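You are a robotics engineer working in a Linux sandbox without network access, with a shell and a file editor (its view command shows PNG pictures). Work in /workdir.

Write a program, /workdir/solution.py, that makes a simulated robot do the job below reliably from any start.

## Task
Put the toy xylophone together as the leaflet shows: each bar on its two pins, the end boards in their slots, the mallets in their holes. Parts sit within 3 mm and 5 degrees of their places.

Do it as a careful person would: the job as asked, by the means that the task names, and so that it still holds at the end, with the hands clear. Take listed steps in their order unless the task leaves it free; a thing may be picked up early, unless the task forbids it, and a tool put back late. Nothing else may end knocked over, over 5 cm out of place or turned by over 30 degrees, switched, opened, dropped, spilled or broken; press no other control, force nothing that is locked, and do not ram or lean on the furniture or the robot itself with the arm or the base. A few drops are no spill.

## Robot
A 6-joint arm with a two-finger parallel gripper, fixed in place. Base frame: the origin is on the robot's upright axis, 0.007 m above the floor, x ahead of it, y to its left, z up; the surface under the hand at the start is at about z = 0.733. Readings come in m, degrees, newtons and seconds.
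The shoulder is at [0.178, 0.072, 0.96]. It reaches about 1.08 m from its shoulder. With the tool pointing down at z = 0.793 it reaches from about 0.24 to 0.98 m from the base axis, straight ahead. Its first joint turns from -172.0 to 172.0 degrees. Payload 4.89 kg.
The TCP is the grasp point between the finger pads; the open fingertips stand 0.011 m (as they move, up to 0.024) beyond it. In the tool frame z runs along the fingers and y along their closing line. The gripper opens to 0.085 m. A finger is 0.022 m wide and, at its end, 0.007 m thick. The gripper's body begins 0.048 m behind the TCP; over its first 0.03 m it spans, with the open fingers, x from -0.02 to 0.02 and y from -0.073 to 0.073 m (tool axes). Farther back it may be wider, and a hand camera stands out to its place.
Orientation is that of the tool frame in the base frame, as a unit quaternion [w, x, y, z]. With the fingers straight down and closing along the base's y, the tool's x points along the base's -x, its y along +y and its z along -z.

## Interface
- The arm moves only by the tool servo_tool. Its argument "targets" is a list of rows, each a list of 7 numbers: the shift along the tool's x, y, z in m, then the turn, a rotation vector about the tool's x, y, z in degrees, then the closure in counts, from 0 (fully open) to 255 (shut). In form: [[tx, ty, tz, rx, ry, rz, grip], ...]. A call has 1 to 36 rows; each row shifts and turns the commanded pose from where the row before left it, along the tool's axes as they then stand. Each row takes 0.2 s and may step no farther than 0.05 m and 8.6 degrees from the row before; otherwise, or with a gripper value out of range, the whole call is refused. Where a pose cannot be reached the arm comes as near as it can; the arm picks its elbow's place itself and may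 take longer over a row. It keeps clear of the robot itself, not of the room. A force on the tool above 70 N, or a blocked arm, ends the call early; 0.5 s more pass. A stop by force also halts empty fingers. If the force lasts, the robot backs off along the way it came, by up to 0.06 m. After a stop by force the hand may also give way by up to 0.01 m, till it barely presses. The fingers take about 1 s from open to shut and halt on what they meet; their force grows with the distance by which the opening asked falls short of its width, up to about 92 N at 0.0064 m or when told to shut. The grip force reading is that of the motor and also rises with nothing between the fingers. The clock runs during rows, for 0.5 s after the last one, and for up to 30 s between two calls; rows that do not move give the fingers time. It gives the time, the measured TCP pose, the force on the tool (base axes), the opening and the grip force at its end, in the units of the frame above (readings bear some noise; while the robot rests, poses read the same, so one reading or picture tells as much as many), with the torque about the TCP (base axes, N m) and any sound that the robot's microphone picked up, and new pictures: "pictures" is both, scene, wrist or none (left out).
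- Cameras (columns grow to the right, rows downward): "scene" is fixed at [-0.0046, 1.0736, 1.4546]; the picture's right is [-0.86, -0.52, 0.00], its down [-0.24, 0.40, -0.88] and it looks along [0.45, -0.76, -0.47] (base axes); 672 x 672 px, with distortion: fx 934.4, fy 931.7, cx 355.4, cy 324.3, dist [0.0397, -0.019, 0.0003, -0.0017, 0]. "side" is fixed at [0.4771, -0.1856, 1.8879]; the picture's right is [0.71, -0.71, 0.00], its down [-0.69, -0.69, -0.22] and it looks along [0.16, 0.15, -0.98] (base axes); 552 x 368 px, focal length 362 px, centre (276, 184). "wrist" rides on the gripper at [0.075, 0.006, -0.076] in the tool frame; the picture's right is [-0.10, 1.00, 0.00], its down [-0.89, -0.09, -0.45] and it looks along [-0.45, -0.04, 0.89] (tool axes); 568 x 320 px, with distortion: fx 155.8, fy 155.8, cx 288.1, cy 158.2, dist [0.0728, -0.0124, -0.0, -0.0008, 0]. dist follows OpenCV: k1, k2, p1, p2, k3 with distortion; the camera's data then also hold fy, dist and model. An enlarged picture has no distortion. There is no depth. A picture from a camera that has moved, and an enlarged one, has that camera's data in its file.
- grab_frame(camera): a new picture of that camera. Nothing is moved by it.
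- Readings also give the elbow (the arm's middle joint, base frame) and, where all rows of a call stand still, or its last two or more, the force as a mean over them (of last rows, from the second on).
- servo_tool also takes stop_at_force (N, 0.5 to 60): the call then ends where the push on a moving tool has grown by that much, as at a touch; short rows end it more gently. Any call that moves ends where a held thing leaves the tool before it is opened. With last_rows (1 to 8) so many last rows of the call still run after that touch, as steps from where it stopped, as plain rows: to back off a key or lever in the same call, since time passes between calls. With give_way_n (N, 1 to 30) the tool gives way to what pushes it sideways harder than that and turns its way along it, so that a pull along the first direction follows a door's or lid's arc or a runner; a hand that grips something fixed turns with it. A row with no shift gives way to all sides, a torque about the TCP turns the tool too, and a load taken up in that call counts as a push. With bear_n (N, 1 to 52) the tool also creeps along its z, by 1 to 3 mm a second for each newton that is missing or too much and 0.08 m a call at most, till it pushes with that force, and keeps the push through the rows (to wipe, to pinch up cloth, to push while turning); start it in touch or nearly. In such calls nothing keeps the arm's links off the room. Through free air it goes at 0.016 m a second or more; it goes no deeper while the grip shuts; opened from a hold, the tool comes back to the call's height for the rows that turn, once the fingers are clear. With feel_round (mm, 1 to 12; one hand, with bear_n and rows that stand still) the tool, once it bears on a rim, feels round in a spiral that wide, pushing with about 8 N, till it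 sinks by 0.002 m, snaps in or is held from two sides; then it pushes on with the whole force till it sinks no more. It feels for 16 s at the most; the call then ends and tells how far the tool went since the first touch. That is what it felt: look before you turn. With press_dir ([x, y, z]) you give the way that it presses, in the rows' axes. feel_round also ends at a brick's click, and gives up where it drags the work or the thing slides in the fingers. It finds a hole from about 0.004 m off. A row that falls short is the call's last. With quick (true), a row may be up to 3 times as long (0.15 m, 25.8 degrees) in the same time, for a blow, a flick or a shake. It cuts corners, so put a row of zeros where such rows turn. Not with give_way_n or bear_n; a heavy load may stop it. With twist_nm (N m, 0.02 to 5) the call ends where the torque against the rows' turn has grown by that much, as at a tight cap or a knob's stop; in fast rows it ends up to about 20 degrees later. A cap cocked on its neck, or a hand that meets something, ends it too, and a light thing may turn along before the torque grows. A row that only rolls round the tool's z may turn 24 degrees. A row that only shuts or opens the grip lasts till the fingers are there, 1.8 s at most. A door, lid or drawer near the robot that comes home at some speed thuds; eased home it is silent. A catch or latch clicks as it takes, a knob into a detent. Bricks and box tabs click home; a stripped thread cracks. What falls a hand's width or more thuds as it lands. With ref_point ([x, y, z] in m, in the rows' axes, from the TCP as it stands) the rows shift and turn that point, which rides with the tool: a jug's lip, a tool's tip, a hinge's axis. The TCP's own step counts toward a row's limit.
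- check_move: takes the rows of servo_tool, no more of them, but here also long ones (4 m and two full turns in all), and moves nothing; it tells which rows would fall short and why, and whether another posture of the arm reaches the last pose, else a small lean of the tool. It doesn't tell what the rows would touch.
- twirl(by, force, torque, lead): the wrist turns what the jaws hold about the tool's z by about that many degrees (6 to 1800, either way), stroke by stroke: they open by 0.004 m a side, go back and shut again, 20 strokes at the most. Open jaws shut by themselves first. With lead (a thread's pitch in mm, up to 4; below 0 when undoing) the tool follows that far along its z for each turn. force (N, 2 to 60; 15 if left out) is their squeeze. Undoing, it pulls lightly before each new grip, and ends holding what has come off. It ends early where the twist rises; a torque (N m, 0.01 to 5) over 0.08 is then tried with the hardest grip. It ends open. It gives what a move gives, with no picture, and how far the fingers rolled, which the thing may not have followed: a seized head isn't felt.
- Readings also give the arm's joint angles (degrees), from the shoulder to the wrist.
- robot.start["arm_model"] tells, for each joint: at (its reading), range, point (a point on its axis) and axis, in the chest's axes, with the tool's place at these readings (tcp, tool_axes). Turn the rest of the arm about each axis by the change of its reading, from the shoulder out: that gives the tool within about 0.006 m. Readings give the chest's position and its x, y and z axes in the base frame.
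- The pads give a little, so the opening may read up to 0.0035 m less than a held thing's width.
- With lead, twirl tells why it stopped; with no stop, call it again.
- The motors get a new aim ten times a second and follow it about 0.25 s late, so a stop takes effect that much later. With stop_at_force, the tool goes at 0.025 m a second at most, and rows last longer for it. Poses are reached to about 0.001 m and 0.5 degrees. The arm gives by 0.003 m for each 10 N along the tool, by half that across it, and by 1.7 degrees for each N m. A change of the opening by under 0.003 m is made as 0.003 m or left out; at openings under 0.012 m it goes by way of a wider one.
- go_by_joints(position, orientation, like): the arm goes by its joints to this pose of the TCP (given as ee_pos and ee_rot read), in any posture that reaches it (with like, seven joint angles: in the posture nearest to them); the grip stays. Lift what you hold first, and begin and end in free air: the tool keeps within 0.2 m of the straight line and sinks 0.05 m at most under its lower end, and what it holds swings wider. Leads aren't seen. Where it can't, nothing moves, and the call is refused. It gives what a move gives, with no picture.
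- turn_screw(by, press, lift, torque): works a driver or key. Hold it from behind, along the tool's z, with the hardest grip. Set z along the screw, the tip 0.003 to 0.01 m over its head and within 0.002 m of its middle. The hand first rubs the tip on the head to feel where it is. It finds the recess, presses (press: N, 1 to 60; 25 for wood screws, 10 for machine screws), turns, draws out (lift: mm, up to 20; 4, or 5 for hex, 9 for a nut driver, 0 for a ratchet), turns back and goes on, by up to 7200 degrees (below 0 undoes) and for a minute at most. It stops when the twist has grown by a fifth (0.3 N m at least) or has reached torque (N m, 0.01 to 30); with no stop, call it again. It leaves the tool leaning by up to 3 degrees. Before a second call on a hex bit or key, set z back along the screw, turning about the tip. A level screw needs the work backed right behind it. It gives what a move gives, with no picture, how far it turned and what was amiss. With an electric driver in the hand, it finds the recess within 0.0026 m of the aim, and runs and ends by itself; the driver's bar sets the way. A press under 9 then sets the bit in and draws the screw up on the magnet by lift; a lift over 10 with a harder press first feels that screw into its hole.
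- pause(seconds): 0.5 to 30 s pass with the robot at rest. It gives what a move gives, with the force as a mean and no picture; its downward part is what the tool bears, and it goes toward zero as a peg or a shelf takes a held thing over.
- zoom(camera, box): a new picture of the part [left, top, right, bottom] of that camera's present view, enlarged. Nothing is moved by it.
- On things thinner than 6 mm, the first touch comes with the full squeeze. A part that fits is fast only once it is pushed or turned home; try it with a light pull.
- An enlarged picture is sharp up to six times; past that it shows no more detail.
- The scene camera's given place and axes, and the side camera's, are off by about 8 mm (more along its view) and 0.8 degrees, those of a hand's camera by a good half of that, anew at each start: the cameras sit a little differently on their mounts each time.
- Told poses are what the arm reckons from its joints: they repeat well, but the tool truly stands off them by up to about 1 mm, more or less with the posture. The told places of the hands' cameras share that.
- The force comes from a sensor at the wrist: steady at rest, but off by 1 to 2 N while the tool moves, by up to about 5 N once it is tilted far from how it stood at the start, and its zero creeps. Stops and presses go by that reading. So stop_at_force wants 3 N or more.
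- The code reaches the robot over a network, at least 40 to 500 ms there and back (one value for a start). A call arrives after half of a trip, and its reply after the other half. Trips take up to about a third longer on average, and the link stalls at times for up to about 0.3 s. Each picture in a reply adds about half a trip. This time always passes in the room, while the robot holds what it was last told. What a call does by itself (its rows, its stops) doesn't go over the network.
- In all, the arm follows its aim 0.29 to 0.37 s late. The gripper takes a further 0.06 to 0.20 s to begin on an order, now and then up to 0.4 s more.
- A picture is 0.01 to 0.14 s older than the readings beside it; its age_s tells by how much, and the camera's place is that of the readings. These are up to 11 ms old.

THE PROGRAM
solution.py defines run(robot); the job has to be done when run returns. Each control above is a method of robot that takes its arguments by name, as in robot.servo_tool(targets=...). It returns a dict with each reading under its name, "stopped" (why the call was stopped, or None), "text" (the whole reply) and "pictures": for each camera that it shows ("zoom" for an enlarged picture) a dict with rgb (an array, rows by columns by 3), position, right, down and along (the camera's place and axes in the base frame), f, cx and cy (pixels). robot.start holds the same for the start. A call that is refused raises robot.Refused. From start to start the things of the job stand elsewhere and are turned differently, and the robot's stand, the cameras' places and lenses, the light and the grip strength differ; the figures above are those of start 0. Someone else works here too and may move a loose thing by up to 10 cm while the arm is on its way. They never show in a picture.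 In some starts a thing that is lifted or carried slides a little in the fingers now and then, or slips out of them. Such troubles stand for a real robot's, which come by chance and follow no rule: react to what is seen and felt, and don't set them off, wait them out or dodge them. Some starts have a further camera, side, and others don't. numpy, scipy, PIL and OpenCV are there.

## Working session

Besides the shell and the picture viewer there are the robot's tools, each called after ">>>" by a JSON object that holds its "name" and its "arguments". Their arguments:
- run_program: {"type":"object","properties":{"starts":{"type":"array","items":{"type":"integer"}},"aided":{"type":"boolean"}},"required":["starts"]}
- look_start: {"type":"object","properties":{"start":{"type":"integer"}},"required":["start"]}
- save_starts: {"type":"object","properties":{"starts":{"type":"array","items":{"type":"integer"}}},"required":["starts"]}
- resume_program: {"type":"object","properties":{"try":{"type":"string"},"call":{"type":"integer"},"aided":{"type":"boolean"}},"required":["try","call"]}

Start 0 reads:
time_s: 0.0
ee_pos: [0.3804, -0.2647, 1.1101]
ee_rot: [0.001, 0.001, 1.0, 0.001]
force: [0.0, 0.0, 0.0]
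ft_torque: [0.0, 0.0, 0.0]
grip_width: 0.0853
grasp_force: 0.0
joint angles: [-58.4, -13.3, 0.0, 106.4, 93.1, 89.9, -58.3]
elbow: [0.0147, 0.087, 1.374]
chest position: [-0.0002, 0.0001, 0.96]
chest axes: [[1.0, 0.0002, 0.0], [-0.0002, 1.0, 0.0], [0.0, 0.0, 1.0]]
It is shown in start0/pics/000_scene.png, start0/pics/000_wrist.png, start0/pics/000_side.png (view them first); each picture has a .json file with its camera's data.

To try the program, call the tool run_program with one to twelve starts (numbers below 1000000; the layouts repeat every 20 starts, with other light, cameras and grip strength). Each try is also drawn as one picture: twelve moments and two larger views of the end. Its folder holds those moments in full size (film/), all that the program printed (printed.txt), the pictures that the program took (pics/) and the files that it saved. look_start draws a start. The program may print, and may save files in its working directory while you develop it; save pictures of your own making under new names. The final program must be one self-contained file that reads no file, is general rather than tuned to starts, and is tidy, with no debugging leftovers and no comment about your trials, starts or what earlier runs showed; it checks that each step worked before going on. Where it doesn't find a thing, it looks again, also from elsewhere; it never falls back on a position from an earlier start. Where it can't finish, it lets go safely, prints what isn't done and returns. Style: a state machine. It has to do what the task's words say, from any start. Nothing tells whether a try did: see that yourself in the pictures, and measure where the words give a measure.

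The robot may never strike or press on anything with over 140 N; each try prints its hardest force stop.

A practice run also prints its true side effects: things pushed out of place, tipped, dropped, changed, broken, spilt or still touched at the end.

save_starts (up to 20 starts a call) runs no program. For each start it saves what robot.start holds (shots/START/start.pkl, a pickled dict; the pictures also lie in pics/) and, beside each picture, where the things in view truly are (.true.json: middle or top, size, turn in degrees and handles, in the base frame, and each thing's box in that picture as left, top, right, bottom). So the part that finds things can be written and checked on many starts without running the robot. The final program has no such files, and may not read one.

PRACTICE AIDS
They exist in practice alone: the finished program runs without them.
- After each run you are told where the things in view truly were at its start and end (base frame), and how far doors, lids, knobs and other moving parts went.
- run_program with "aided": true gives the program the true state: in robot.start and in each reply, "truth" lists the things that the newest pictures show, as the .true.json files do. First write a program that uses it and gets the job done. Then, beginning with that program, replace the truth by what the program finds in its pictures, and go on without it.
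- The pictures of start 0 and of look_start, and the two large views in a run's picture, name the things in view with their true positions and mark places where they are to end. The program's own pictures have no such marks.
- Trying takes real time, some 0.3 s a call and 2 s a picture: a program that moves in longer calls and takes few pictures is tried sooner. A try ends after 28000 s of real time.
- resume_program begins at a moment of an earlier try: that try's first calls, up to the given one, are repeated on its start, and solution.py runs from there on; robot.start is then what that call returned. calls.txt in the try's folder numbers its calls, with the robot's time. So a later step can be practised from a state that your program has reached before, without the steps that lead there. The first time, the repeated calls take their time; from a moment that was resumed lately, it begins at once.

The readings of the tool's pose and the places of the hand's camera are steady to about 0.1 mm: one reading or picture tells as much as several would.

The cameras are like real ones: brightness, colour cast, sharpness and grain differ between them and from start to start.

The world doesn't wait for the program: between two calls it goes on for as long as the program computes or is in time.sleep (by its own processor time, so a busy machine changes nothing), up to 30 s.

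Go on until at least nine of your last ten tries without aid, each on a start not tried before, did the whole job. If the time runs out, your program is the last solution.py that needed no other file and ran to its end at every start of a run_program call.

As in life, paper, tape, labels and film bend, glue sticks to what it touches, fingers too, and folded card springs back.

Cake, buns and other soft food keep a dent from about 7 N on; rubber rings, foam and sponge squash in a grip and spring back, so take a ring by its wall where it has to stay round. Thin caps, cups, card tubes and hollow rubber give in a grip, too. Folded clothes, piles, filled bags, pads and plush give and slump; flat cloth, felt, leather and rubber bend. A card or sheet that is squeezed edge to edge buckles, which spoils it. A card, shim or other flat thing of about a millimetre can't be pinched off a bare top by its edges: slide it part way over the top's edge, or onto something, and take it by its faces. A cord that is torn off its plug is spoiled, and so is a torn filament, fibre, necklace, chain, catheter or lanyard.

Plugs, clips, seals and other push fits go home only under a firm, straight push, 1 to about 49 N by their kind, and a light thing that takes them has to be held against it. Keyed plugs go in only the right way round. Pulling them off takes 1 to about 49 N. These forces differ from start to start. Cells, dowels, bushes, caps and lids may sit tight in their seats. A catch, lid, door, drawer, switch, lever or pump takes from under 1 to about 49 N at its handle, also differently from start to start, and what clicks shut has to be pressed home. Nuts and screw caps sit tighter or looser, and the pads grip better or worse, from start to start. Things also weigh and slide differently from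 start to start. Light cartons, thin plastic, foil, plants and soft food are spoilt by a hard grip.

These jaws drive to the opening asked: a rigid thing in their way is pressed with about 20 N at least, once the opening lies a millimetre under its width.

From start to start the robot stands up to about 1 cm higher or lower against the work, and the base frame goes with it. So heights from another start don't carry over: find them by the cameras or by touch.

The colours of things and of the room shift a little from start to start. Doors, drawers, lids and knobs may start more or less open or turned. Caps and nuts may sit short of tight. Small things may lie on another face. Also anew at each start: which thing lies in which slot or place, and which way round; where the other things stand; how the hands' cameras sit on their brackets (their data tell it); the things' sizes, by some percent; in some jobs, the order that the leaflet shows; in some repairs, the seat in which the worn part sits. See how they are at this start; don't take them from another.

```bash
cd /workdir; ls -laR . | head -50; cat start0/pics/*.json; nproc; free -g; python3 -V
```

```text
.:
total 16
drwxr-xr-x  4 agent agent 4096 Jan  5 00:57 .
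drwxr-xr-x 22 root  root  4096 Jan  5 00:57 ..
drwxr-xr-x  2 agent agent 4096 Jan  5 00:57 pics
drwxr-xr-x  3 agent agent 4096 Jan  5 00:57 start0

./pics:
total 8
drwxr-xr-x 2 agent agent 4096 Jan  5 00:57 .
drwxr-xr-x 4 agent agent 4096 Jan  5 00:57 ..

./start0:
total 12
drwxr-xr-x 3 agent agent 4096 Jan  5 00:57 .
drwxr-xr-x 4 agent agent 4096 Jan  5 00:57 ..
drwxr-xr-x 2 agent agent 4096 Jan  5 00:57 pics

./start0/pics:
total 1276
drwxr-xr-x 2 agent agent   4096 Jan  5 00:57 .
drwxr-xr-x 3 agent agent   4096 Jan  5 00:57 ..
-rw-r--r-- 1 agent agent    277 Jan  1  1970 000_scene.json
-rw-r--r-- 1 agent agent 680200 Jan  1  1970 000_scene.png
-rw-r--r-- 1 agent agent    199 Jan  1  1970 000_side.json
-rw-r--r-- 1 agent agent 314856 Jan  1  1970 000_side.png
-rw-r--r-- 1 agent agent    275 Jan  1  1970 000_wrist.json
-rw-r--r-- 1 agent agent 285483 Jan  1  1970 000_wrist.png
{"position": [-0.0046, 1.0736, 1.4546], "right": [-0.8572, -0.515, 0.0], "down": [-0.2422, 0.4031, -0.8825], "along": [0.4545, -0.7564, -0.4703], "f": 934.4, "cx": 355.4, "cy": 324.3, "fy": 931.7, "dist": [0.0397, -0.019, 0.0003, -0.0017, 0], "model": "radial", "age_s": 0.056}{"position": [0.4771, -0.1856, 1.8879], "right": [0.7051, -0.7091, 0.0], "down": [-0.6918, -0.6879, -0.2197], "along": [0.1558, 0.1549, -0.9756], "f": 362.1, "cx": 276.0, "cy": 184.0, "age_s": 0.052}{"position": [0.3045, -0.259, 1.1866], "right": [0.0997, 0.995, 0.0016], "down": [0.8867, -0.0895, 0.4537], "along": [0.4516, -0.0438, -0.8911], "f": 155.8, "cx": 288.1, "cy": 158.2, "fy": 155.8, "dist": [0.0728, -0.0124, -0.0, -0.0008, 0], "model": "radial", "age_s": 0.031}2
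               total        used        free      shared  buff/cache   available
Mem:               3           0           3           0           0           3
Swap:              0           0           0
Python 3.13.15
```

View /workdir/start0/pics/000_scene.png

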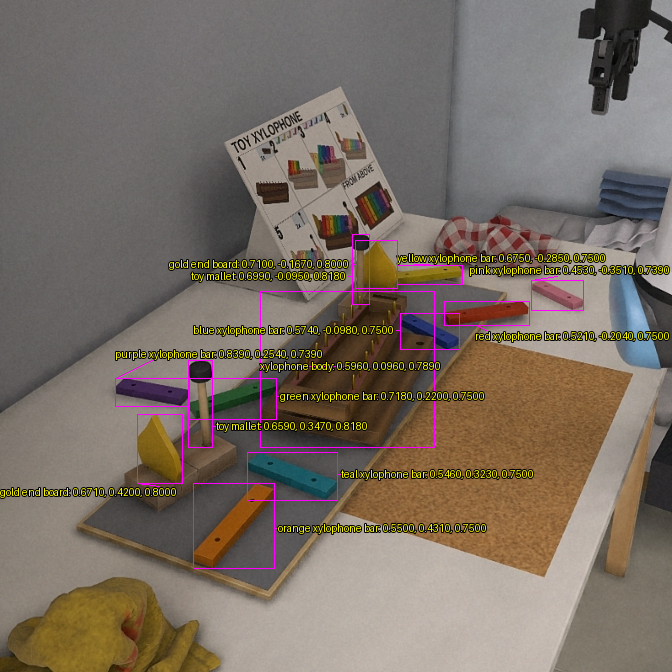

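View /workdir/start0/pics/000_wrist.png

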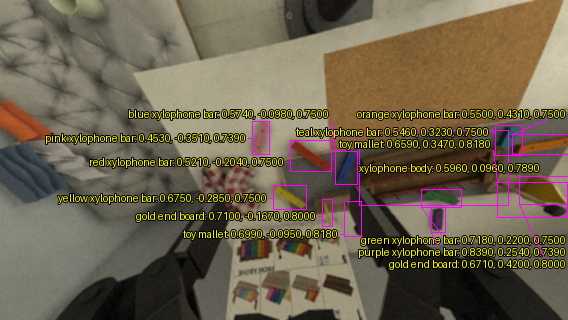

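View /workdir/start0/pics/000_side.png

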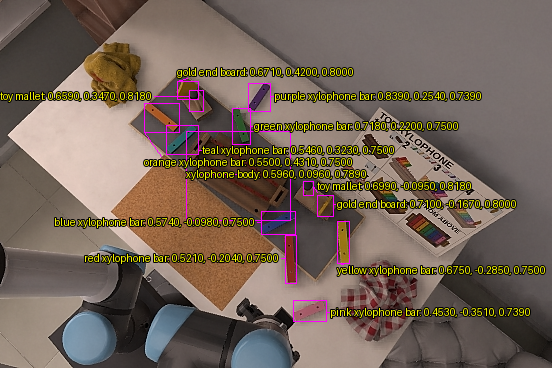

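>>> {"name": "save_starts", "arguments": {"starts": [0,1,2,3,4,5,6,7,8,9,10,11,12,13,14,15,16,17,18,19]}}

```text
shots/0: start.pkl, pics/000_scene.true.json, pics/000_wrist.true.json, pics/000_side.true.json
shots/1: start.pkl, pics/000_scene.true.json, pics/000_wrist.true.json, pics/000_side.true.json
shots/2: start.pkl, pics/000_scene.true.json, pics/000_wrist.true.json, pics/000_side.true.json
shots/3: start.pkl, pics/000_scene.true.json, pics/000_wrist.true.json, pics/000_side.true.json
shots/4: start.pkl, pics/000_scene.true.json, pics/000_wrist.true.json, pics/000_side.true.json
shots/5: start.pkl, pics/000_scene.true.json, pics/000_wrist.true.json, pics/000_side.true.json
shots/6: start.pkl, pics/000_scene.true.json, pics/000_wrist.true.json, pics/000_side.true.json
shots/7: start.pkl, pics/000_scene.true.json, pics/000_wrist.true.json, pics/000_side.true.json
shots/8: start.pkl, pics/000_scene.true.json, pics/000_wrist.true.json, pics/000_side.true.json
shots/9: start.pkl, pics/000_scene.true.json, pics/000_wrist.true.json, pics/000_side.true.json
shots/10: start.pkl, pics/000_scene.true.json, pics/000_wrist.true.json, pics/000_side.true.json
shots/11: start.pkl, pics/000_scene.true.json, pics/000_wrist.true.json, pics/000_side.true.json
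shots/12: start.pkl, pics/000_scene.true.json, pics/000_wrist.true.json, pics/000_side.true.json
shots/13: start.pkl, pics/000_scene.true.json, pics/000_wrist.true.json, pics/000_side.true.json
shots/14: start.pkl, pics/000_scene.true.json, pics/000_wrist.true.json, pics/000_side.true.json
shots/15: start.pkl, pics/000_scene.true.json, pics/000_wrist.true.json, pics/000_side.true.json
shots/16: start.pkl, pics/000_scene.true.json, pics/000_wrist.true.json, pics/000_side.true.json
shots/17: start.pkl, pics/000_scene.true.json, pics/000_wrist.true.json, pics/000_side.true.json
shots/18: start.pkl, pics/000_scene.true.json, pics/000_wrist.true.json, pics/000_side.true.json
shots/19: start.pkl, pics/000_scene.true.json, pics/000_wrist.true.json, pics/000_side.true.json
```

```bash
cd /workdir; ls -la shots/0 shots/0/pics; cat shots/0/pics/000_scene.true.json; echo; python3 -c "
import pickle
d=pickle.load(open('shots/0/start.pkl','rb'))
for k,v in d.items():
    if k=='pictures':
        for c,p in v.items():
            print(c,{a:(b.shape if a=='rgb' else b) for a,b in p.items()})
    else: print(k,repr(v))
"; pip list 2>/dev/null
```

```text
shots/0:
total 2468
drwxr-xr-x  3 agent agent    4096 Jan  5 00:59 .
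drwxr-xr-x 22 agent agent    4096 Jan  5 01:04 ..
drwxr-xr-x  2 agent agent    4096 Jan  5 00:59 pics
-rw-r--r--  1 agent agent 2512719 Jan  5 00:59 start.pkl

shots/0/pics:
total 1276
drwxr-xr-x 2 agent agent   4096 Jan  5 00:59 .
drwxr-xr-x 3 agent agent   4096 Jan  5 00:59 ..
-rw-r--r-- 1 agent agent    277 Jan  1  1970 000_scene.json
-rw-r--r-- 1 agent agent 693999 Jan  1  1970 000_scene.png
-rw-r--r-- 1 agent agent   2330 Jan  1  1970 000_scene.true.json
-rw-r--r-- 1 agent agent    199 Jan  1  1970 000_side.json
-rw-r--r-- 1 agent agent 302084 Jan  1  1970 000_side.png
-rw-r--r-- 1 agent agent   2326 Jan  1  1970 000_side.true.json
-rw-r--r-- 1 agent agent    275 Jan  1  1970 000_wrist.json
-rw-r--r-- 1 agent agent 272832 Jan  1  1970 000_wrist.png
-rw-r--r-- 1 agent agent   2330 Jan  1  1970 000_wrist.true.json
{"time_s": 0.0, "things": [{"name": "xylophone body", "centre": [0.596, 0.096, 0.789], "size": [0.331, 0.168, 0.09], "yaw": -78.0, "tilt": 0, "foot_top_z": [0.744, 0.834], "box": [260, 291, 434, 447]}, {"name": "red xylophone bar", "centre": [0.521, -0.204, 0.75], "size": [0.025, 0.141, 0.013], "yaw": -42.0, "tilt": 0, "foot_top_z": [0.744, 0.756], "box": [444, 301, 529, 325]}, {"name": "orange xylophone bar", "centre": [0.55, 0.431, 0.75], "size": [0.025, 0.135, 0.013], "yaw": 6.0, "tilt": 0, "foot_top_z": [0.744, 0.756], "box": [193, 483, 274, 568]}, {"name": "yellow xylophone bar", "centre": [0.675, -0.285, 0.75], "size": [0.025, 0.129, 0.013], "yaw": 137.0, "tilt": 0, "foot_top_z": [0.744, 0.756], "box": [397, 265, 462, 284]}, {"name": "green xylophone bar", "centre": [0.718, 0.22, 0.75], "size": [0.025, 0.123, 0.013], "yaw": -27.0, "tilt": 0, "foot_top_z": [0.744, 0.756], "box": [189, 378, 276, 419]}, {"name": "teal xylophone bar", "centre": [0.546, 0.323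, 0.75], "size": [0.025, 0.116, 0.013], "yaw": 90.0, "tilt": 0, "foot_top_z": [0.744, 0.756], "box": [247, 452, 337, 500]}, {"name": "blue xylophone bar", "centre": [0.574, -0.098, 0.75], "size": [0.025, 0.11, 0.013], "yaw": 72.0, "tilt": 0, "foot_top_z": [0.744, 0.756], "box": [400, 313, 459, 349]}, {"name": "purple xylophone bar", "centre": [0.839, 0.254, 0.739], "size": [0.025, 0.104, 0.013], "yaw": 103.0, "tilt": 0, "foot_top_z": [0.733, 0.745], "box": [115, 378, 189, 406]}, {"name": "pink xylophone bar", "centre": [0.453, -0.351, 0.739], "size": [0.025, 0.097, 0.013], "yaw": 67.0, "tilt": 0, "foot_top_z": [0.733, 0.745], "box": [531, 280, 583, 310]}, {"name": "gold end board", "centre": [0.671, 0.42, 0.8], "size": [0.008, 0.074, 0.103], "yaw": 81.0, "tilt": 0, "foot_top_z": [0.749, 0.852], "box": [137, 414, 182, 483]}, {"name": "toy mallet", "centre": [0.659, 0.347, 0.818], "size": [0.027, 0.027, 0.138], "yaw": 148.0, "tilt": 0, "foot_top_z": [0.749, 0.887], "box": [188, 360, 212, 447]}, {"name": "gold end board", "centre": [0.71, -0.167, 0.8], "size": [0.008, 0.074, 0.103], "yaw": -81.0, "tilt": 0, "foot_top_z": [0.749, 0.852], "box": [355, 240, 397, 288]}, {"name": "toy mallet", "centre": [0.699, -0.095, 0.818], "size": [0.027, 0.027, 0.138], "yaw": -156.0, "tilt": 0, "foot_top_z": [0.749, 0.887], "box": [352, 234, 369, 304]}]}
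stopped None
text 'time_s: 0.0\nee_pos: [0.3804, -0.2647, 1.1101]\nee_rot: [0.001, 0.001, 1.0, 0.001]\nforce: [0.0, 0.0, 0.0]\nft_torque: [0.0, 0.0, 0.0]\ngrip_width: 0.0853\ngrasp_force: 0.0\njoint angles: [-58.4, -13.3, 0.0, 106.4, 93.1, 89.9, -58.3]\nelbow: [0.0147, 0.087, 1.374]\nchest position: [-0.0002, 0.0001, 0.96]\nchest axes: [[1.0, 0.0002, 0.0], [-0.0002, 1.0, 0.0], [0.0, 0.0, 1.0]]'
time_s 0.0
ee_pos [0.3804, -0.2647, 1.1101]
ee_rot [0.001, 0.001, 1.0, 0.001]
force [0.0, 0.0, 0.0]
ft_torque [0.0, 0.0, 0.0]
grip_width 0.0853
grasp_force 0.0
joint angles [-58.4, -13.3, 0.0, 106.4, 93.1, 89.9, -58.3]
elbow [0.0147, 0.087, 1.374]
chest position [-0.0002, 0.0001, 0.96]
chest axes [[1.0, 0.0002, 0.0], [-0.0002, 1.0, 0.0], [0.0, 0.0, 1.0]]
scene {'position': array([-0.0046,  1.0736,  1.4546]), 'right': array([-0.8572, -0.515 ,  0.    ]), 'down': array([-0.2422,  0.4031, -0.8825]), 'along': array([ 0.4545, -0.7564, -0.4703]), 'f': 934.4, 'cx': 355.4, 'cy': 324.3, 'fy': 931.7, 'dist': array([ 0.0397, -0.019 ,  0.0003, -0.0017,  0.    ]), 'model': 'radial', 'age_s': 0.056, 'rgb': (672, 672, 3)}
wrist {'position': array([ 0.3045, -0.259 ,  1.1866]), 'right': array([0.0997, 0.995 , 0.0016]), 'down': array([ 0.8867, -0.0895,  0.4537]), 'along': array([ 0.4516, -0.0438, -0.8911]), 'f': 155.8, 'cx': 288.1, 'cy': 158.2, 'fy': 155.8, 'dist': array([ 0.0728, -0.0124, -0.    , -0.0008,  0.    ]), 'model': 'radial', 'age_s': 0.031, 'rgb': (320, 568, 3)}
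side {'position': array([ 0.4771, -0.1856,  1.8879]), 'right': array([ 0.7051, -0.7091,  0.    ]), 'down': array([-0.6918, -0.6879, -0.2197]), 'along': array([ 0.1558,  0.1549, -0.9756]), 'f': 362.1, 'cx': 276.0, 'cy': 184.0, 'age_s': 0.052, 'rgb': (368, 552, 3)}
arm_model {'at': [-58.41, -13.3, 0.0, 106.44, 93.08, 89.86, -58.26], 'range': [[-170.0, 170.0], [-95.0, 112.0], [0.0, 0.0], [2.0, 164.0], [-66.0, 273.0], [-170.0, 170.0], [-175.0, 175.0]], 'point': [[0.06, 0.0, 0.0], [0.1776, 0.0723, 0.0], [0.1776, 0.0723, 0.0], [0.0147, 0.087, 0.4136], [0.2198, -0.2465, 0.3921], [0.3279, -0.1799, 0.3921], [0.3805, -0.2649, 0.292]], 'axis': [[0.0, 0.0, 1.0], [0.8519, 0.5238, 0.0], [0.0, 0.0, 0.0], [0.8519, 0.5238, 0.0], [-0.8519, -0.5238, 0.0], [-0.5238, 0.8519, 0.001], [0.0016, 0.0021, -1.0]], 'slides': [False, False, False, False, False, False, False], 'tcp': [0.3807, -0.2646, 0.15], 'tool_axes': [[-1.0, 0.0027, -0.0016], [0.0027, 1.0, 0.0021], [0.0016, 0.0021, -1.0]]}
```

```bash
cd /workdir; mkdir -p v; python3 -c "
import pickle,cv2,numpy as np
for g in range(5):
    ims=[pickle.load(open(f'shots/{i}/start.pkl','rb'))['pictures']['scene']['rgb'] for i in range(4*g,4*g+4)]
    print([i.shape for i in ims])
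    im=np.vstack([np.hstack(ims[:2]),np.hstack(ims[2:])])
    cv2.imwrite(f'v/scenes{g}.png',im[...,::-1])
"
```

```text
[(672, 672, 3), (672, 672, 3), (672, 672, 3), (672, 672, 3)]
[(672, 672, 3), (672, 672, 3), (672, 672, 3), (672, 672, 3)]
[(672, 672, 3), (672, 672, 3), (672, 672, 3), (672, 672, 3)]
[(672, 672, 3), (672, 672, 3), (672, 672, 3), (672, 672, 3)]
[(672, 672, 3), (672, 672, 3), (672, 672, 3), (672, 672, 3)]
```

View /workdir/v/scenes0.png

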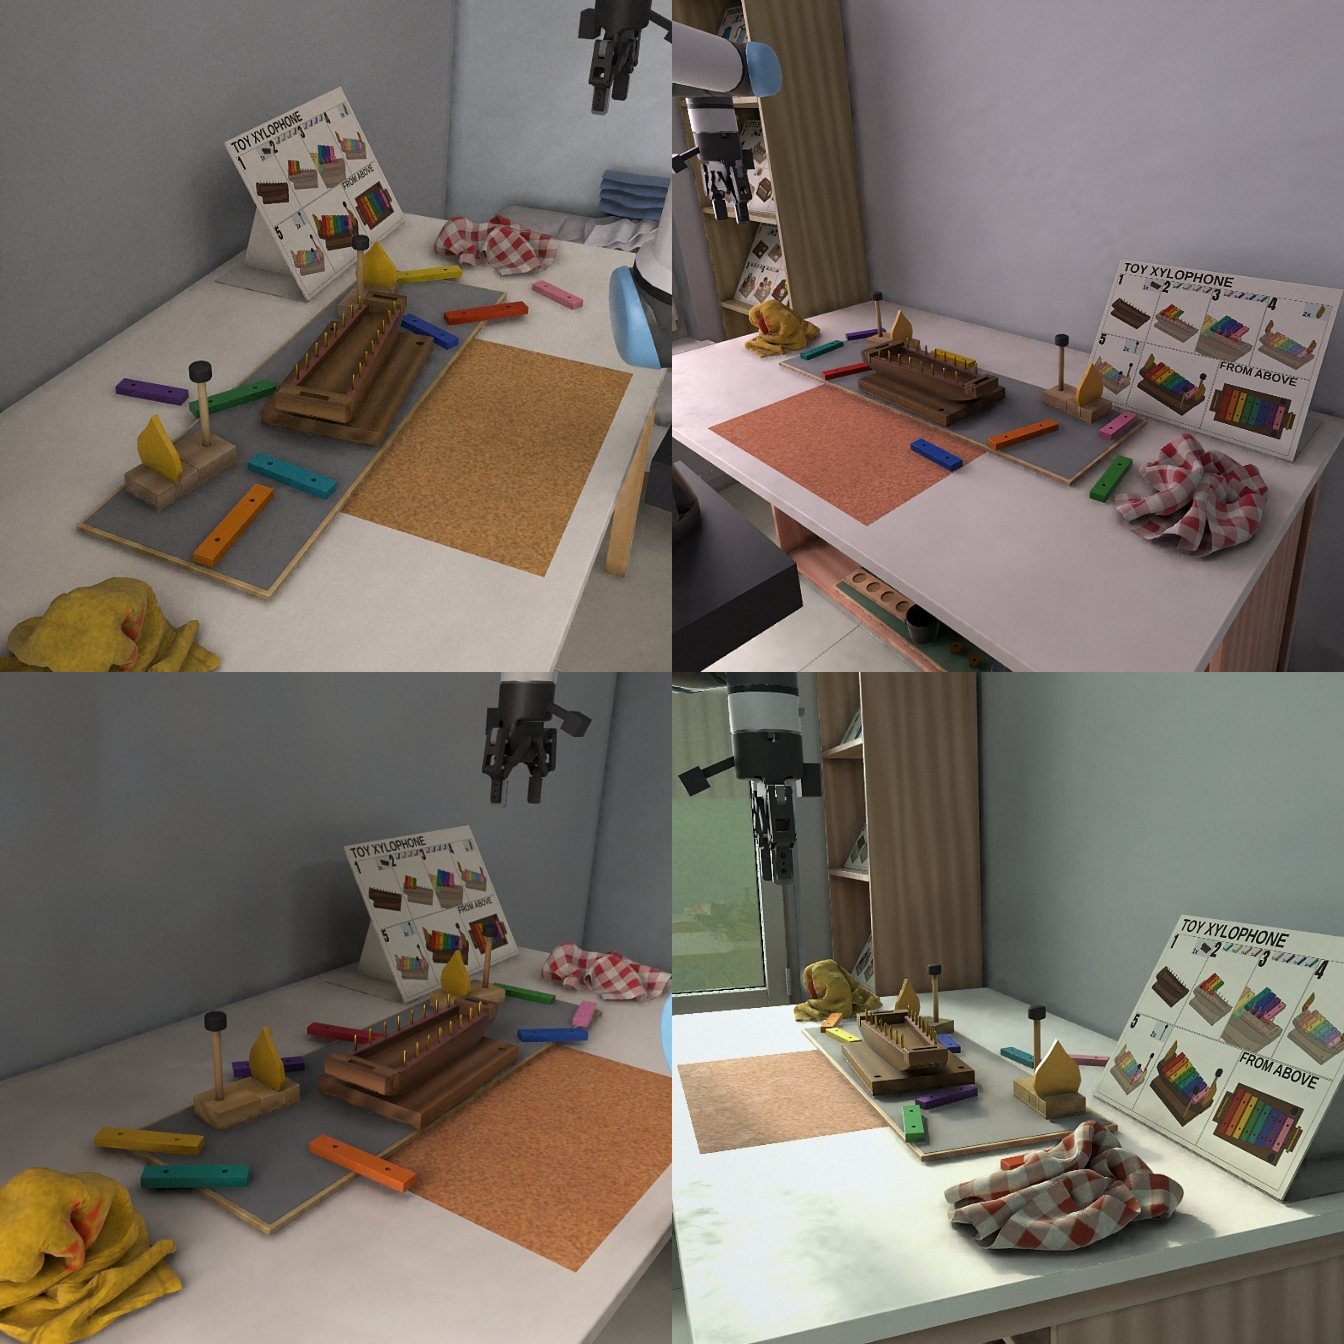

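View /workdir/v/scenes1.png

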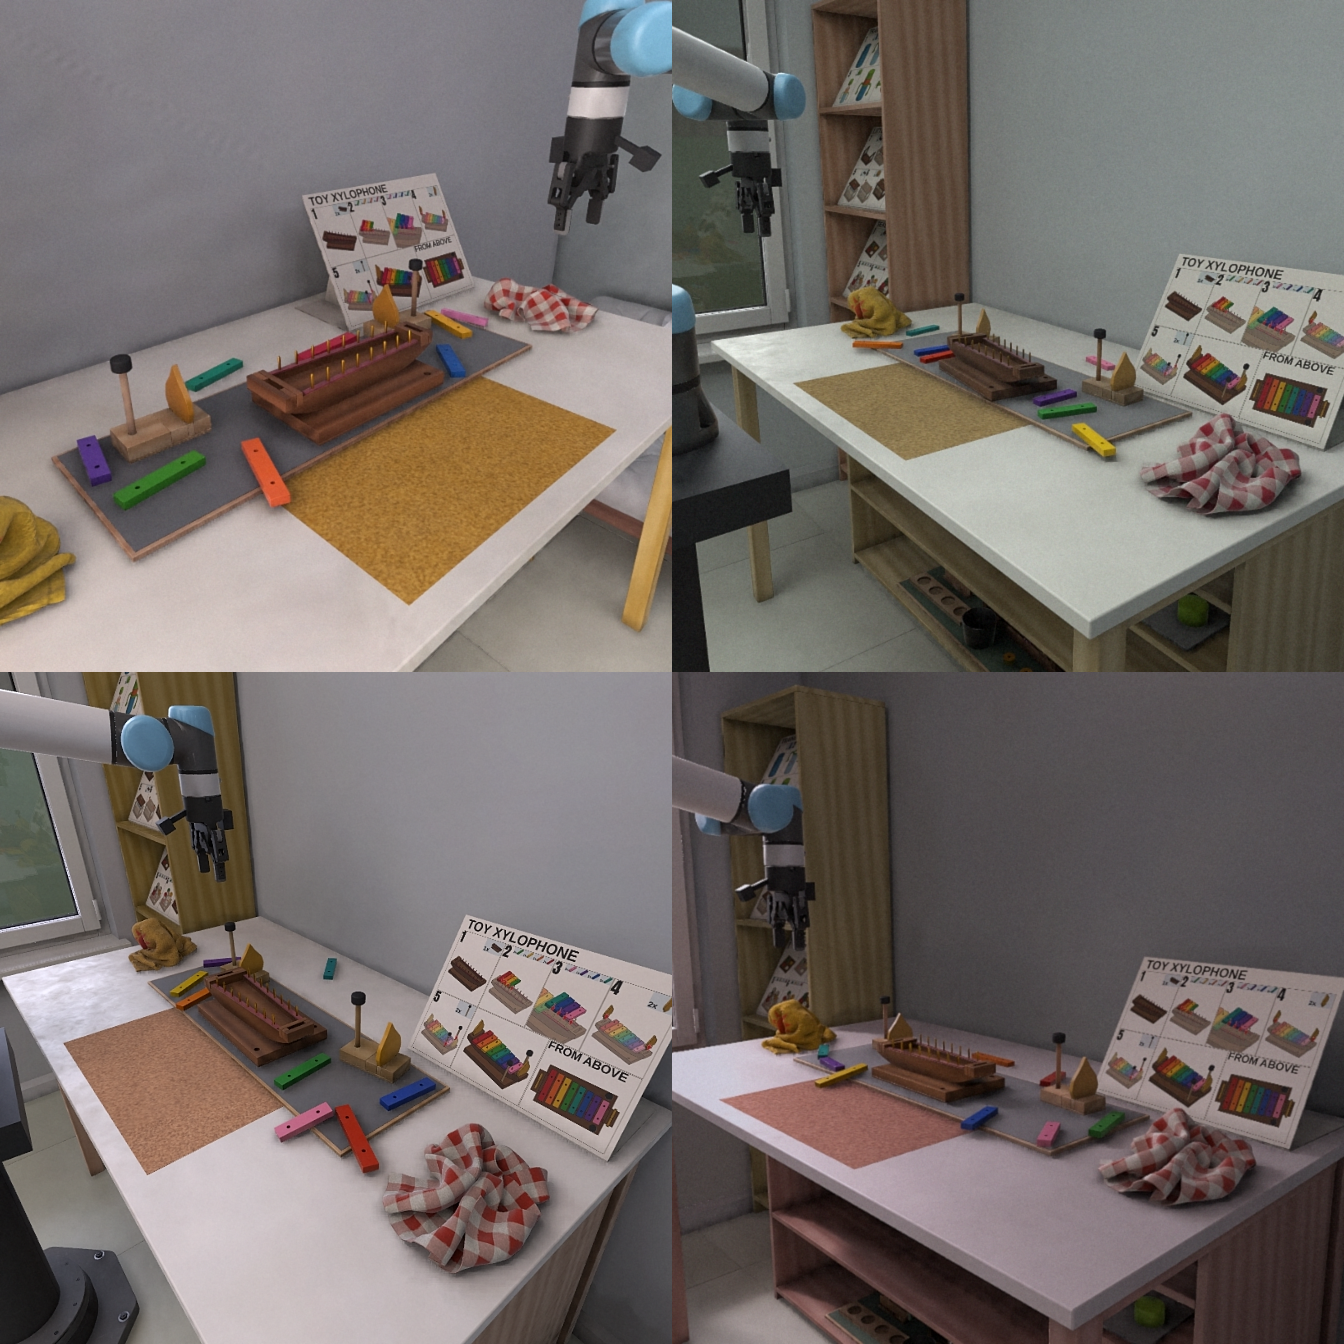

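```bash
cd /workdir; cat > truthlib.py <<'E'
import json,pickle,os
def truth(i):
    out={}
    for c in ('scene','wrist','side'):
        p=f'/workdir/shots/{i}/pics/000_{c}.true.json'
        if os.path.exists(p):
            for t in json.load(open(p))['things']:
                out[(t['name'],tuple(t['centre']))]=t
    return list(out.values())
def start(i): return pickle.load(open(f'/workdir/shots/{i}/start.pkl','rb'))
E
python3 -c "
from truthlib import *
import numpy as np
for i in range(20):
    T=truth(i); s=start(i)
    b=[t for t in T if 'body' in t['name']][0]
    print(i,len(T),'body',b['centre'],b['size'],b['yaw'],b['foot_top_z'],'ee',s['ee_pos'],list(s['pictures']), s['pictures']['scene']['position'],s['pictures']['scene']['f'],s['pictures']['wrist']['f'],s['pictures']['wrist']['rgb'].shape)
"; python3 -c "import numpy,scipy,cv2,PIL;print(numpy.__version__,scipy.__version__,cv2.__version__)"; python3 -c "import matplotlib"; python3 -c "import sklearn"; python3 -c "import torch"
```

```text
0 13 body [0.596, 0.096, 0.789] [0.331, 0.168, 0.09] -78.0 [0.744, 0.834] ee [0.3804, -0.2647, 1.1101] ['scene', 'wrist', 'side'] [-0.0046  1.0736  1.4546] 934.4 155.8 (320, 568, 3)
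1 13 body [0.632, 0.098, 0.797] [0.328, 0.166, 0.089] -88.0 [0.752, 0.841] ee [0.4161, 0.3936, 1.1175] ['scene', 'wrist', 'side'] [-0.092  -0.7786  1.2693] 592.3 159.3 (320, 568, 3)
2 15 body [0.565, 0.045, 0.796] [0.319, 0.162, 0.087] -82.0 [0.753, 0.84] ee [0.5943, -0.1729, 1.1148] ['scene', 'wrist', 'side'] [-0.0307  0.7766  1.2036] 750.3 151.6 (320, 568, 3)
3 13 body [0.64, 0.062, 0.786] [0.315, 0.16, 0.086] -92.0 [0.744, 0.829] ee [0.4117, -0.2616, 1.0852] ['scene', 'wrist', 'side'] [ 0.2681 -1.2966  1.1432] 886.8 184.5 (320, 568, 3)
4 14 body [0.745, 0.053, 0.799] [0.338, 0.171, 0.092] -89.0 [0.753, 0.845] ee [0.5436, -0.2345, 1.0333] ['scene', 'wrist', 'side'] [0.0673 0.6499 1.2545] 604.3 170.9 (320, 568, 3)
5 13 body [0.695, 0.014, 0.799] [0.293, 0.148, 0.08] -99.0 [0.759, 0.838] ee [0.3416, 0.3385, 1.0643] ['scene', 'wrist', 'side'] [-0.1636 -1.0874  1.2134] 702.7 135.1 (320, 568, 3)
6 15 body [0.629, -0.104, 0.804] [0.337, 0.171, 0.092] -86.0 [0.759, 0.85] ee [0.6174, 0.0452, 1.0756] ['scene', 'wrist', 'side'] [ 0.2375 -1.0126  1.3422] 496.9 161.8 (320, 568, 3)
7 15 body [0.765, -0.021, 0.802] [0.302, 0.153, 0.082] -87.0 [0.761, 0.843] ee [0.5381, 0.156, 1.0482] ['scene', 'wrist', 'side'] [-0.0548 -1.2225  1.1826] 733.2 176.5 (320, 568, 3)
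8 13 body [0.72, 0.015, 0.795] [0.305, 0.154, 0.083] -82.0 [0.753, 0.836] ee [0.3622, -0.2513, 1.0426] ['scene', 'wrist', 'side'] [-0.0613  0.5511  1.3133] 649.5 185.5 (320, 568, 3)
9 13 body [0.759, 0.005, 0.8] [0.342, 0.173, 0.093] -72.0 [0.753, 0.846] ee [0.4549, 0.2107, 1.0298] ['scene', 'wrist', 'side'] [0.0563 1.0207 1.1922] 867.8 196.8 (320, 568, 3)
10 14 body [0.749, -0.012, 0.805] [0.323, 0.164, 0.088] -100.0 [0.761, 0.849] ee [0.5113, 0.0585, 1.0789] ['scene', 'wrist', 'side'] [ 0.0894 -0.9332  1.1548] 578.6 182.2 (320, 568, 3)
11 15 body [0.662, 0.026, 0.802] [0.307, 0.156, 0.084] -94.0 [0.76, 0.843] ee [0.4721, -0.0496, 1.0341] ['scene', 'wrist', 'side'] [ 0.1711 -0.863   1.2941] 566.3 181.8 (320, 568, 3)
12 15 body [0.601, 0.039, 0.785] [0.3, 0.152, 0.082] -86.0 [0.744, 0.826] ee [0.559, -0.2542, 1.0895] ['scene', 'wrist', 'side'] [-0.0369  0.7292  1.1054] 731.0 202.4 (320, 568, 3)
13 13 body [0.721, -0.047, 0.797] [0.336, 0.17, 0.092] -89.0 [0.752, 0.843] ee [0.5305, 0.2106, 1.0933] ['scene', 'wrist', 'side'] [-0.0358 -0.9186  1.0999] 582.3 145.7 (320, 568, 3)
14 13 body [0.664, -0.159, 0.783] [0.302, 0.153, 0.082] -93.0 [0.742, 0.824] ee [0.3422, -0.3564, 1.1006] ['scene', 'wrist', 'side'] [0.3565 0.7712 1.1416] 741.6 186.3 (320, 568, 3)
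15 13 body [0.69, -0.002, 0.794] [0.295, 0.149, 0.08] -108.0 [0.753, 0.834] ee [0.4096, 0.2606, 1.0674] ['scene', 'wrist', 'side'] [-0.2832 -1.0918  1.2713] 711.1 211.1 (320, 568, 3)
16 13 body [0.759, -0.091, 0.798] [0.302, 0.153, 0.082] -98.0 [0.757, 0.84] ee [0.4953, 0.2498, 1.0675] ['scene', 'wrist', 'side'] [ 0.5467 -1.0731  1.3171] 683.5 173.9 (320, 568, 3)
17 13 body [0.594, 0.006, 0.785] [0.301, 0.152, 0.082] -95.0 [0.744, 0.826] ee [0.3342, -0.3231, 1.0855] ['scene', 'wrist', 'side'] [-0.2077 -0.6464  1.3029] 623.2 215.7 (320, 568, 3)
18 13 body [0.656, 0.11, 0.796] [0.342, 0.173, 0.093] -85.0 [0.75, 0.843] ee [0.4759, -0.2496, 1.115] ['scene', 'wrist', 'side'] [0.0286 0.8751 1.2501] 660.7 229.2 (320, 568, 3)
19 15 body [0.656, 0.008, 0.795] [0.335, 0.169, 0.091] -94.0 [0.75, 0.841] ee [0.5116, 0.2352, 1.0876] ['scene', 'wrist', 'side'] [ 0.3722 -0.9989  1.2633] 635.2 136.8 (320, 568, 3)
2.3.5 1.16.1 4.12.0Traceback (most recent call last):
  File "<string>", line 1, in <module>
    import matplotlib
ModuleNotFoundError: No module named 'matplotlib'
Traceback (most recent call last):
  File "<string>", line 1, in <module>
    import sklearn
ModuleNotFoundError: No module named 'sklearn'
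Traceback (most recent call last):
  File "<string>", line 1, in <module>
    import torch
ModuleNotFoundError: No module named 'torch'
```

```bash
cd /workdir; python3 -c "
from truthlib import *
import numpy as np
from scipy.spatial.transform import Rotation as R
for i in range(20):
    T=truth(i); s=start(i)
    print(i,'; '.join(f\"{t['name'].split()[0] if 'bar' in t['name'] else t['name'].split()[-1]} {t['centre'][0]:.2f},{t['centre'][1]:.2f},{t['foot_top_z'][0]:.3f} y{t['yaw']:.0f}\"+(f\" tilt{t['tilt']}\" if t['tilt'] else '') for t in T))
for i in range(20):
    s=start(i); w=s['pictures']['wrist']; q=s['ee_rot']; Rt=R.from_quat(q[1:]+q[:1]).as_matrix()
    print(i,np.round(Rt.T@(w['position']-s['ee_pos']),4),np.round(Rt.T@w['right'],2),np.round(Rt.T@w['along'],2),w['f'],w['cx'],w['cy'],w.get('dist'))
"; python3 -c "
import cv2
for g in (2,3,4):
    im=cv2.imread(f'/workdir/v/scenes{g}.png'); cv2.imwrite(f'/workdir/v/s{g}.png',cv2.resize(im,(660,660),interpolation=cv2.INTER_AREA))
import numpy as np
cv2.imwrite('/workdir/v/s.png',np.hstack([cv2.imread(f'/workdir/v/s{g}.png') for g in (2,3,4)]))
"
```

```text
0 body 0.60,0.10,0.744 y-78; red 0.52,-0.20,0.744 y-42; orange 0.55,0.43,0.744 y6; yellow 0.68,-0.28,0.744 y137; green 0.72,0.22,0.744 y-27; teal 0.55,0.32,0.744 y90; blue 0.57,-0.10,0.744 y72; purple 0.84,0.25,0.733 y103; pink 0.45,-0.35,0.733 y67; board 0.67,0.42,0.749 y81; mallet 0.66,0.35,0.749 y148; board 0.71,-0.17,0.749 y-81; mallet 0.70,-0.10,0.749 y-156
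1 body 0.63,0.10,0.752 y-88; red 0.60,0.32,0.752 y-105; orange 0.62,-0.17,0.752 y-106; yellow 0.79,0.20,0.752 y-178; green 0.62,-0.35,0.741 y102; teal 0.62,0.49,0.752 y100; blue 0.48,-0.09,0.741 y179; purple 0.76,0.51,0.752 y69; pink 0.76,-0.28,0.752 y93; board 0.75,0.34,0.757 y-80; mallet 0.74,0.41,0.757 y-18; board 0.78,-0.20,0.757 y-95; mallet 0.78,-0.13,0.757 y-25
2 body 0.56,0.04,0.753 y-82; red 0.73,0.03,0.753 y-66; orange 0.46,0.27,0.753 y-82; yellow 0.66,0.42,0.753 y127; green 0.66,-0.34,0.753 y102; teal 0.56,0.42,0.753 y138; blue 0.52,-0.21,0.753 y141; purple 0.72,0.19,0.753 y150; pink 0.53,-0.33,0.753 y20; board 0.66,0.25,0.758 y-94; mallet 0.66,0.32,0.758 y165; board 0.71,-0.20,0.758 y79; mallet 0.69,-0.27,0.758 y-65; block 0.70,-0.23,0.753 y-101; board 0.61,0.03,0.742 y-84
3 body 0.64,0.06,0.744 y-92; red 0.70,-0.38,0.733 y96; orange 0.60,0.45,0.743 y-21; yellow 0.59,0.32,0.744 y-170; green 0.57,-0.22,0.744 y166; teal 0.85,0.07,0.733 y-173; blue 0.76,0.18,0.744 y-5; purple 0.65,-0.13,0.744 y111; pink 0.94,0.01,0.733 y51; board 0.73,0.34,0.748 y125; mallet 0.77,0.28,0.748 y8; board 0.78,-0.23,0.748 y-91; mallet 0.78,-0.17,0.748 y18
4 body 0.74,0.05,0.753 y-89; red 0.90,-0.03,0.753 y6; orange 0.66,0.28,0.753 y73; yellow 0.82,-0.29,0.753 y-103; green 0.73,0.40,0.753 y9; teal 0.96,0.18,0.743 y-166; blue 0.71,-0.16,0.753 y-125; purple 0.83,0.45,0.753 y-99; pink 0.83,-0.35,0.743 y-65 tilt14; board 0.83,0.32,0.759 y-90; mallet 0.83,0.39,0.759 y61; board 0.88,-0.16,0.759 y85; mallet 0.87,-0.23,0.759 y-13; block 0.88,-0.19,0.753 y-95
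5 body 0.69,0.01,0.759 y-99; red 0.70,0.21,0.759 y94; orange 0.63,0.39,0.759 y44; yellow 0.62,-0.35,0.759 y-19; green 0.67,-0.23,0.759 y-108; teal 0.81,0.48,0.748 y101; blue 0.71,0.27,0.759 y83; purple 0.70,-0.16,0.759 y88; pink 0.96,-0.03,0.748 y169; board 0.83,0.24,0.763 y-65; mallet 0.80,0.29,0.763 y25; board 0.81,-0.24,0.763 y-90; mallet 0.81,-0.17,0.763 y58
6 body 0.63,-0.10,0.759 y-86; red 0.60,-0.52,0.759 y164; orange 0.57,0.10,0.759 y-66; yellow 0.57,0.18,0.759 y-54; green 0.62,-0.31,0.759 y-79; teal 0.93,0.08,0.748 y141; blue 0.74,-0.48,0.759 y-90; purple 0.69,0.27,0.759 y-111; pink 0.55,-0.44,0.748 y-96 tilt11; board 0.71,0.11,0.764 y-76; mallet 0.70,0.19,0.764 y175; board 0.76,-0.40,0.764 y-72; mallet 0.74,-0.33,0.764 y70; block 0.71,0.14,0.759 y104; board 0.66,-0.12,0.748 y-84
7 body 0.77,-0.02,0.761 y-87; red 0.97,-0.15,0.750 y-59 tilt6; orange 0.99,0.07,0.750 y-175; yellow 0.63,0.14,0.750 y-87 tilt9; green 0.84,-0.42,0.761 y111; teal 0.70,0.35,0.761 y-29; blue 0.69,-0.26,0.761 y115; purple 0.66,0.23,0.761 y175; pink 0.73,-0.40,0.761 y126; board 0.84,0.25,0.765 y-90; mallet 0.84,0.31,0.765 y-26; board 0.88,-0.33,0.765 y-90; mallet 0.88,-0.26,0.765 y-55; board 0.79,-0.03,0.750 y-86; block 0.84,0.28,0.761 y90
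8 body 0.72,0.01,0.753 y-82; red 0.93,-0.10,0.743 y-37 tilt7; orange 0.69,0.33,0.753 y-44; yellow 0.76,0.22,0.753 y34; green 0.68,-0.47,0.743 y-82 tilt3; teal 0.81,0.38,0.753 y15; blue 0.68,-0.20,0.753 y89; purple 0.67,-0.30,0.753 y-13; pink 0.86,0.06,0.753 y-144; board 0.83,0.28,0.758 y96; mallet 0.84,0.21,0.758 y-143; board 0.86,-0.25,0.758 y-75; mallet 0.84,-0.18,0.758 y159
9 body 0.76,0.01,0.753 y-72; red 1.03,0.01,0.743 y-177; orange 1.02,0.23,0.743 y179; yellow 0.74,0.21,0.753 y-86; green 0.87,-0.41,0.743 y10 tilt8; teal 0.64,0.34,0.753 y-158; blue 0.73,-0.23,0.753 y128; purple 0.72,-0.33,0.753 y-19; pink 0.91,0.11,0.753 y16; board 0.85,0.29,0.759 y102; mallet 0.87,0.22,0.759 y-151; board 0.91,-0.30,0.759 y-79; mallet 0.90,-0.23,0.759 y-180
10 body 0.75,-0.01,0.761 y-100; red 0.92,-0.10,0.750 y3 tilt19; orange 0.69,0.33,0.761 y15; yellow 0.73,0.21,0.761 y100; green 0.70,-0.40,0.761 y97; teal 0.90,0.39,0.761 y30; blue 0.61,-0.23,0.750 y115 tilt10; purple 0.95,0.08,0.750 y-23 tilt16; pink 0.71,-0.32,0.761 y134; board 0.91,0.28,0.766 y65; mallet 0.88,0.22,0.766 y-93; board 0.84,-0.33,0.766 y-89; mallet 0.83,-0.26,0.766 y-165; board 0.78,-0.01,0.750 y-97
11 body 0.66,0.03,0.760 y-94; red 0.72,-0.42,0.749 y92; orange 0.55,0.41,0.760 y-77; yellow 0.71,0.42,0.760 y-41; green 0.59,-0.37,0.749 y176 tilt9; teal 0.64,0.25,0.760 y113; blue 0.67,-0.16,0.760 y-94; purple 0.58,0.32,0.760 y-174; pink 0.56,-0.27,0.760 y-108; board 0.76,0.26,0.765 y-91; mallet 0.76,0.33,0.765 y-172; board 0.79,-0.23,0.765 y-97; mallet 0.80,-0.16,0.765 y-132; board 0.69,0.04,0.749 y-88; block 0.80,-0.20,0.760 y83
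12 body 0.60,0.04,0.744 y-86; red 0.47,-0.28,0.744 y108; orange 0.59,0.34,0.744 y-112; yellow 0.58,0.22,0.744 y87; green 0.58,-0.42,0.734 y-104; teal 0.64,0.40,0.744 y-99; blue 0.58,-0.31,0.744 y170; purple 0.55,-0.19,0.744 y-42; pink 0.61,0.28,0.744 y80; board 0.70,0.32,0.749 y121; mallet 0.74,0.26,0.749 y90; board 0.70,-0.22,0.749 y38; mallet 0.65,-0.27,0.749 y-178; block 0.68,-0.24,0.744 y-142; leaflet 0.87,-0.44,0.734 y-94
13 body 0.72,-0.05,0.752 y-89; red 0.70,0.16,0.752 y84; orange 0.67,0.38,0.741 y74 tilt16; yellow 0.86,-0.19,0.752 y-45; green 0.68,-0.49,0.741 y97; teal 0.67,0.27,0.752 y106; blue 0.59,-0.28,0.752 y108; purple 0.69,0.21,0.752 y80; pink 0.66,-0.39,0.752 y-125; board 0.85,0.18,0.757 y-95; mallet 0.85,0.25,0.757 y-129; board 0.80,-0.38,0.757 y-95; mallet 0.81,-0.31,0.757 y-146
14 body 0.66,-0.16,0.742 y-93; red 0.56,-0.61,0.731 y87; orange 0.54,0.27,0.731 y-65; yellow 0.63,0.06,0.742 y-141; green 0.55,-0.49,0.742 y133; teal 0.81,0.19,0.742 y-85; blue 0.59,-0.34,0.742 y-96; purple 0.81,-0.07,0.742 y-4; pink 0.76,-0.52,0.742 y76; board 0.78,0.05,0.747 y-79; mallet 0.77,0.12,0.747 y-177; board 0.74,-0.44,0.747 y-121; mallet 0.78,-0.38,0.747 y55
15 body 0.69,-0.00,0.753 y-108; red 0.64,-0.27,0.753 y100; orange 0.80,0.37,0.753 y81; yellow 0.67,0.20,0.753 y-95; green 0.62,-0.41,0.753 y171; teal 0.66,-0.20,0.753 y109; blue 0.60,0.35,0.753 y-65; purple 0.64,0.27,0.753 y-78; pink 0.70,-0.33,0.753 y-170; board 0.79,0.23,0.758 y-91; mallet 0.79,0.29,0.758 y101; board 0.79,-0.28,0.758 y82; mallet 0.78,-0.34,0.758 y-45
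16 body 0.76,-0.09,0.757 y-98; red 0.66,0.09,0.757 y100; orange 0.72,0.25,0.757 y71; yellow 0.71,-0.36,0.757 y77; green 0.74,-0.31,0.757 y-78; teal 0.75,0.32,0.747 y-51 tilt13; blue 0.82,-0.49,0.757 y-117; purple 0.72,0.18,0.757 y105; pink 0.90,-0.22,0.757 y-99; board 0.86,0.15,0.762 y-84; mallet 0.85,0.22,0.762 y145; board 0.85,-0.42,0.762 y-95; mallet 0.85,-0.35,0.762 y-18
17 body 0.59,0.01,0.744 y-95; red 0.75,-0.15,0.734 y-123 tilt9; orange 0.60,0.22,0.744 y69; yellow 0.73,0.14,0.744 y-35; green 0.67,-0.43,0.734 y-75 tilt11; teal 0.59,0.30,0.744 y-92; blue 0.49,-0.20,0.744 y14; purple 0.66,0.40,0.744 y-71; pink 0.48,-0.34,0.744 y172; board 0.73,0.25,0.749 y-104; mallet 0.75,0.31,0.749 y-119; board 0.69,-0.31,0.749 y-93; mallet 0.69,-0.24,0.749 y125
18 body 0.66,0.11,0.750 y-85; red 0.65,-0.15,0.750 y-82; orange 0.60,0.45,0.750 y113; yellow 0.65,0.32,0.750 y-102; green 0.61,-0.30,0.739 y-128 tilt11; teal 0.64,0.55,0.739 y90; blue 0.54,-0.05,0.739 y-169; purple 0.57,0.38,0.750 y111; pink 0.73,-0.29,0.739 y-150 tilt11; board 0.72,0.42,0.755 y116; mallet 0.76,0.35,0.755 y-120; board 0.81,-0.16,0.755 y-76; mallet 0.79,-0.09,0.755 y76
19 body 0.66,0.01,0.750 y-94; red 0.87,-0.09,0.739 y-69 tilt5; orange 0.66,0.23,0.750 y71; yellow 0.61,0.29,0.750 y71; green 0.40,-0.32,0.739 y10; teal 0.63,0.39,0.750 y171; blue 0.61,-0.20,0.750 y97; purple 0.84,0.12,0.739 y-144 tilt11; pink 0.62,-0.28,0.750 y-18; board 0.79,0.21,0.755 y-92; mallet 0.79,0.28,0.755 y32; board 0.73,-0.28,0.755 y-87; mallet 0.73,-0.20,0.755 y2; block 0.79,0.24,0.750 y88; board 0.69,0.01,0.739 y-94
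0 [ 0.0758  0.0057 -0.0766] [-0.1  1.   0. ] [-0.45 -0.04  0.89] 155.8 288.1 158.2 [ 0.0728 -0.0124 -0.     -0.0008  0.    ]
1 [ 0.0775 -0.002  -0.0791] [-0.08  1.    0.01] [-0.35 -0.04  0.94] 159.3 283.3 159.1 [0.0407 0.006  0.     0.0012 0.    ]
2 [ 0.0847 -0.0061 -0.08  ] [0.02 1.   0.06] [-0.46 -0.04  0.89] 151.6 278.9 162.7 [ 0.064  -0.0064 -0.0001  0.0006  0.    ]
3 [ 0.0813  0.0053 -0.0768] [0.05 1.   0.04] [-0.45 -0.01  0.89] 184.5 287.4 167.2 [ 0.0659 -0.0226 -0.001  -0.0008  0.    ]
4 [ 0.0871 -0.0048 -0.0831] [0.   1.   0.06] [-0.47 -0.05  0.88] 170.9 279.5 158.9 [ 0.0114  0.0172 -0.001  -0.0006  0.    ]
5 [ 0.0779 -0.0043 -0.0796] [-0.01  1.    0.07] [-0.42 -0.07  0.91] 135.1 285.2 158.6 [ 0.0796 -0.0094 -0.      0.0006  0.    ]
6 [ 0.0812 -0.0006 -0.0813] [-0.01  1.   -0.03] [-0.48  0.02  0.88] 161.8 279.5 153.9 [ 0.0349  0.0074 -0.0006  0.0004  0.    ]
7 [ 0.0774 -0.0021 -0.079 ] [-0.07  1.    0.03] [-0.48 -0.06  0.87] 176.5 287.3 162.2 [ 0.0789 -0.0229  0.0003  0.0013  0.    ]
8 [ 0.0825  0.0047 -0.0809] [0.05 1.   0.03] [-0.39 -0.01  0.92] 185.5 275.5 157.7 [ 0.0514 -0.0183  0.0003 -0.0009  0.    ]
9 [ 0.0839  0.0035 -0.0778] [0.04 1.   0.03] [-0.38 -0.01  0.92] 196.8 291.9 161.1 [ 0.0295 -0.0159  0.0023  0.0009  0.    ]
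10 [ 0.0831  0.0045 -0.0782] [ 0.07  1.   -0.02] [-0.42  0.05  0.91] 182.2 278.4 165.5 [ 0.061  -0.0199  0.0004 -0.0004  0.    ]
11 [ 0.0871 -0.0042 -0.083 ] [0.03 1.   0.02] [-0.4  -0.    0.92] 181.8 291.7 163.1 [ 0.0173 -0.0107 -0.0015 -0.001   0.    ]
12 [ 0.0817  0.0031 -0.0819] [ 0.08  1.   -0.04] [-0.4   0.07  0.91] 202.4 301.0 156.1 [ 0.0296 -0.0174  0.0001 -0.002   0.    ]
13 [ 0.0791 -0.0036 -0.0792] [-0.    1.    0.03] [-0.48 -0.03  0.88] 145.7 298.9 154.8 [ 0.0808 -0.0025 -0.0004  0.0005  0.    ]
14 [ 0.0853 -0.0047 -0.0803] [-0.03  1.    0.  ] [-0.41 -0.01  0.91] 186.3 280.4 150.4 [ 0.0636 -0.0217  0.0002 -0.0009  0.    ]
15 [ 0.0798  0.0043 -0.0794] [ 0.06  1.   -0.03] [-0.5   0.05  0.87] 211.1 286.6 160.3 [ 0.0374 -0.024  -0.001   0.0003  0.    ]
16 [ 0.0814 -0.0042 -0.0828] [-0.02  1.    0.04] [-0.41 -0.05  0.91] 173.9 287.6 161.8 [ 0.0343 -0.0129 -0.0005 -0.0005  0.    ]
17 [ 0.0782  0.0017 -0.0774] [0.07 0.99 0.07] [-0.48 -0.03  0.88] 215.7 278.3 158.4 [ 0.0135 -0.0176  0.     -0.0007  0.    ]
18 [ 0.0779  0.0039 -0.082 ] [ 0.08  1.   -0.03] [-0.43  0.07  0.9 ] 229.2 284.5 154.4 [ 0.0256 -0.0269 -0.0006 -0.0002  0.    ]
19 [ 0.0841 -0.004  -0.077 ] [-0.07  1.    0.05] [-0.36 -0.07  0.93] 136.8 285.9 165.8 [ 0.0093  0.0052  0.0006 -0.0001  0.    ]
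```

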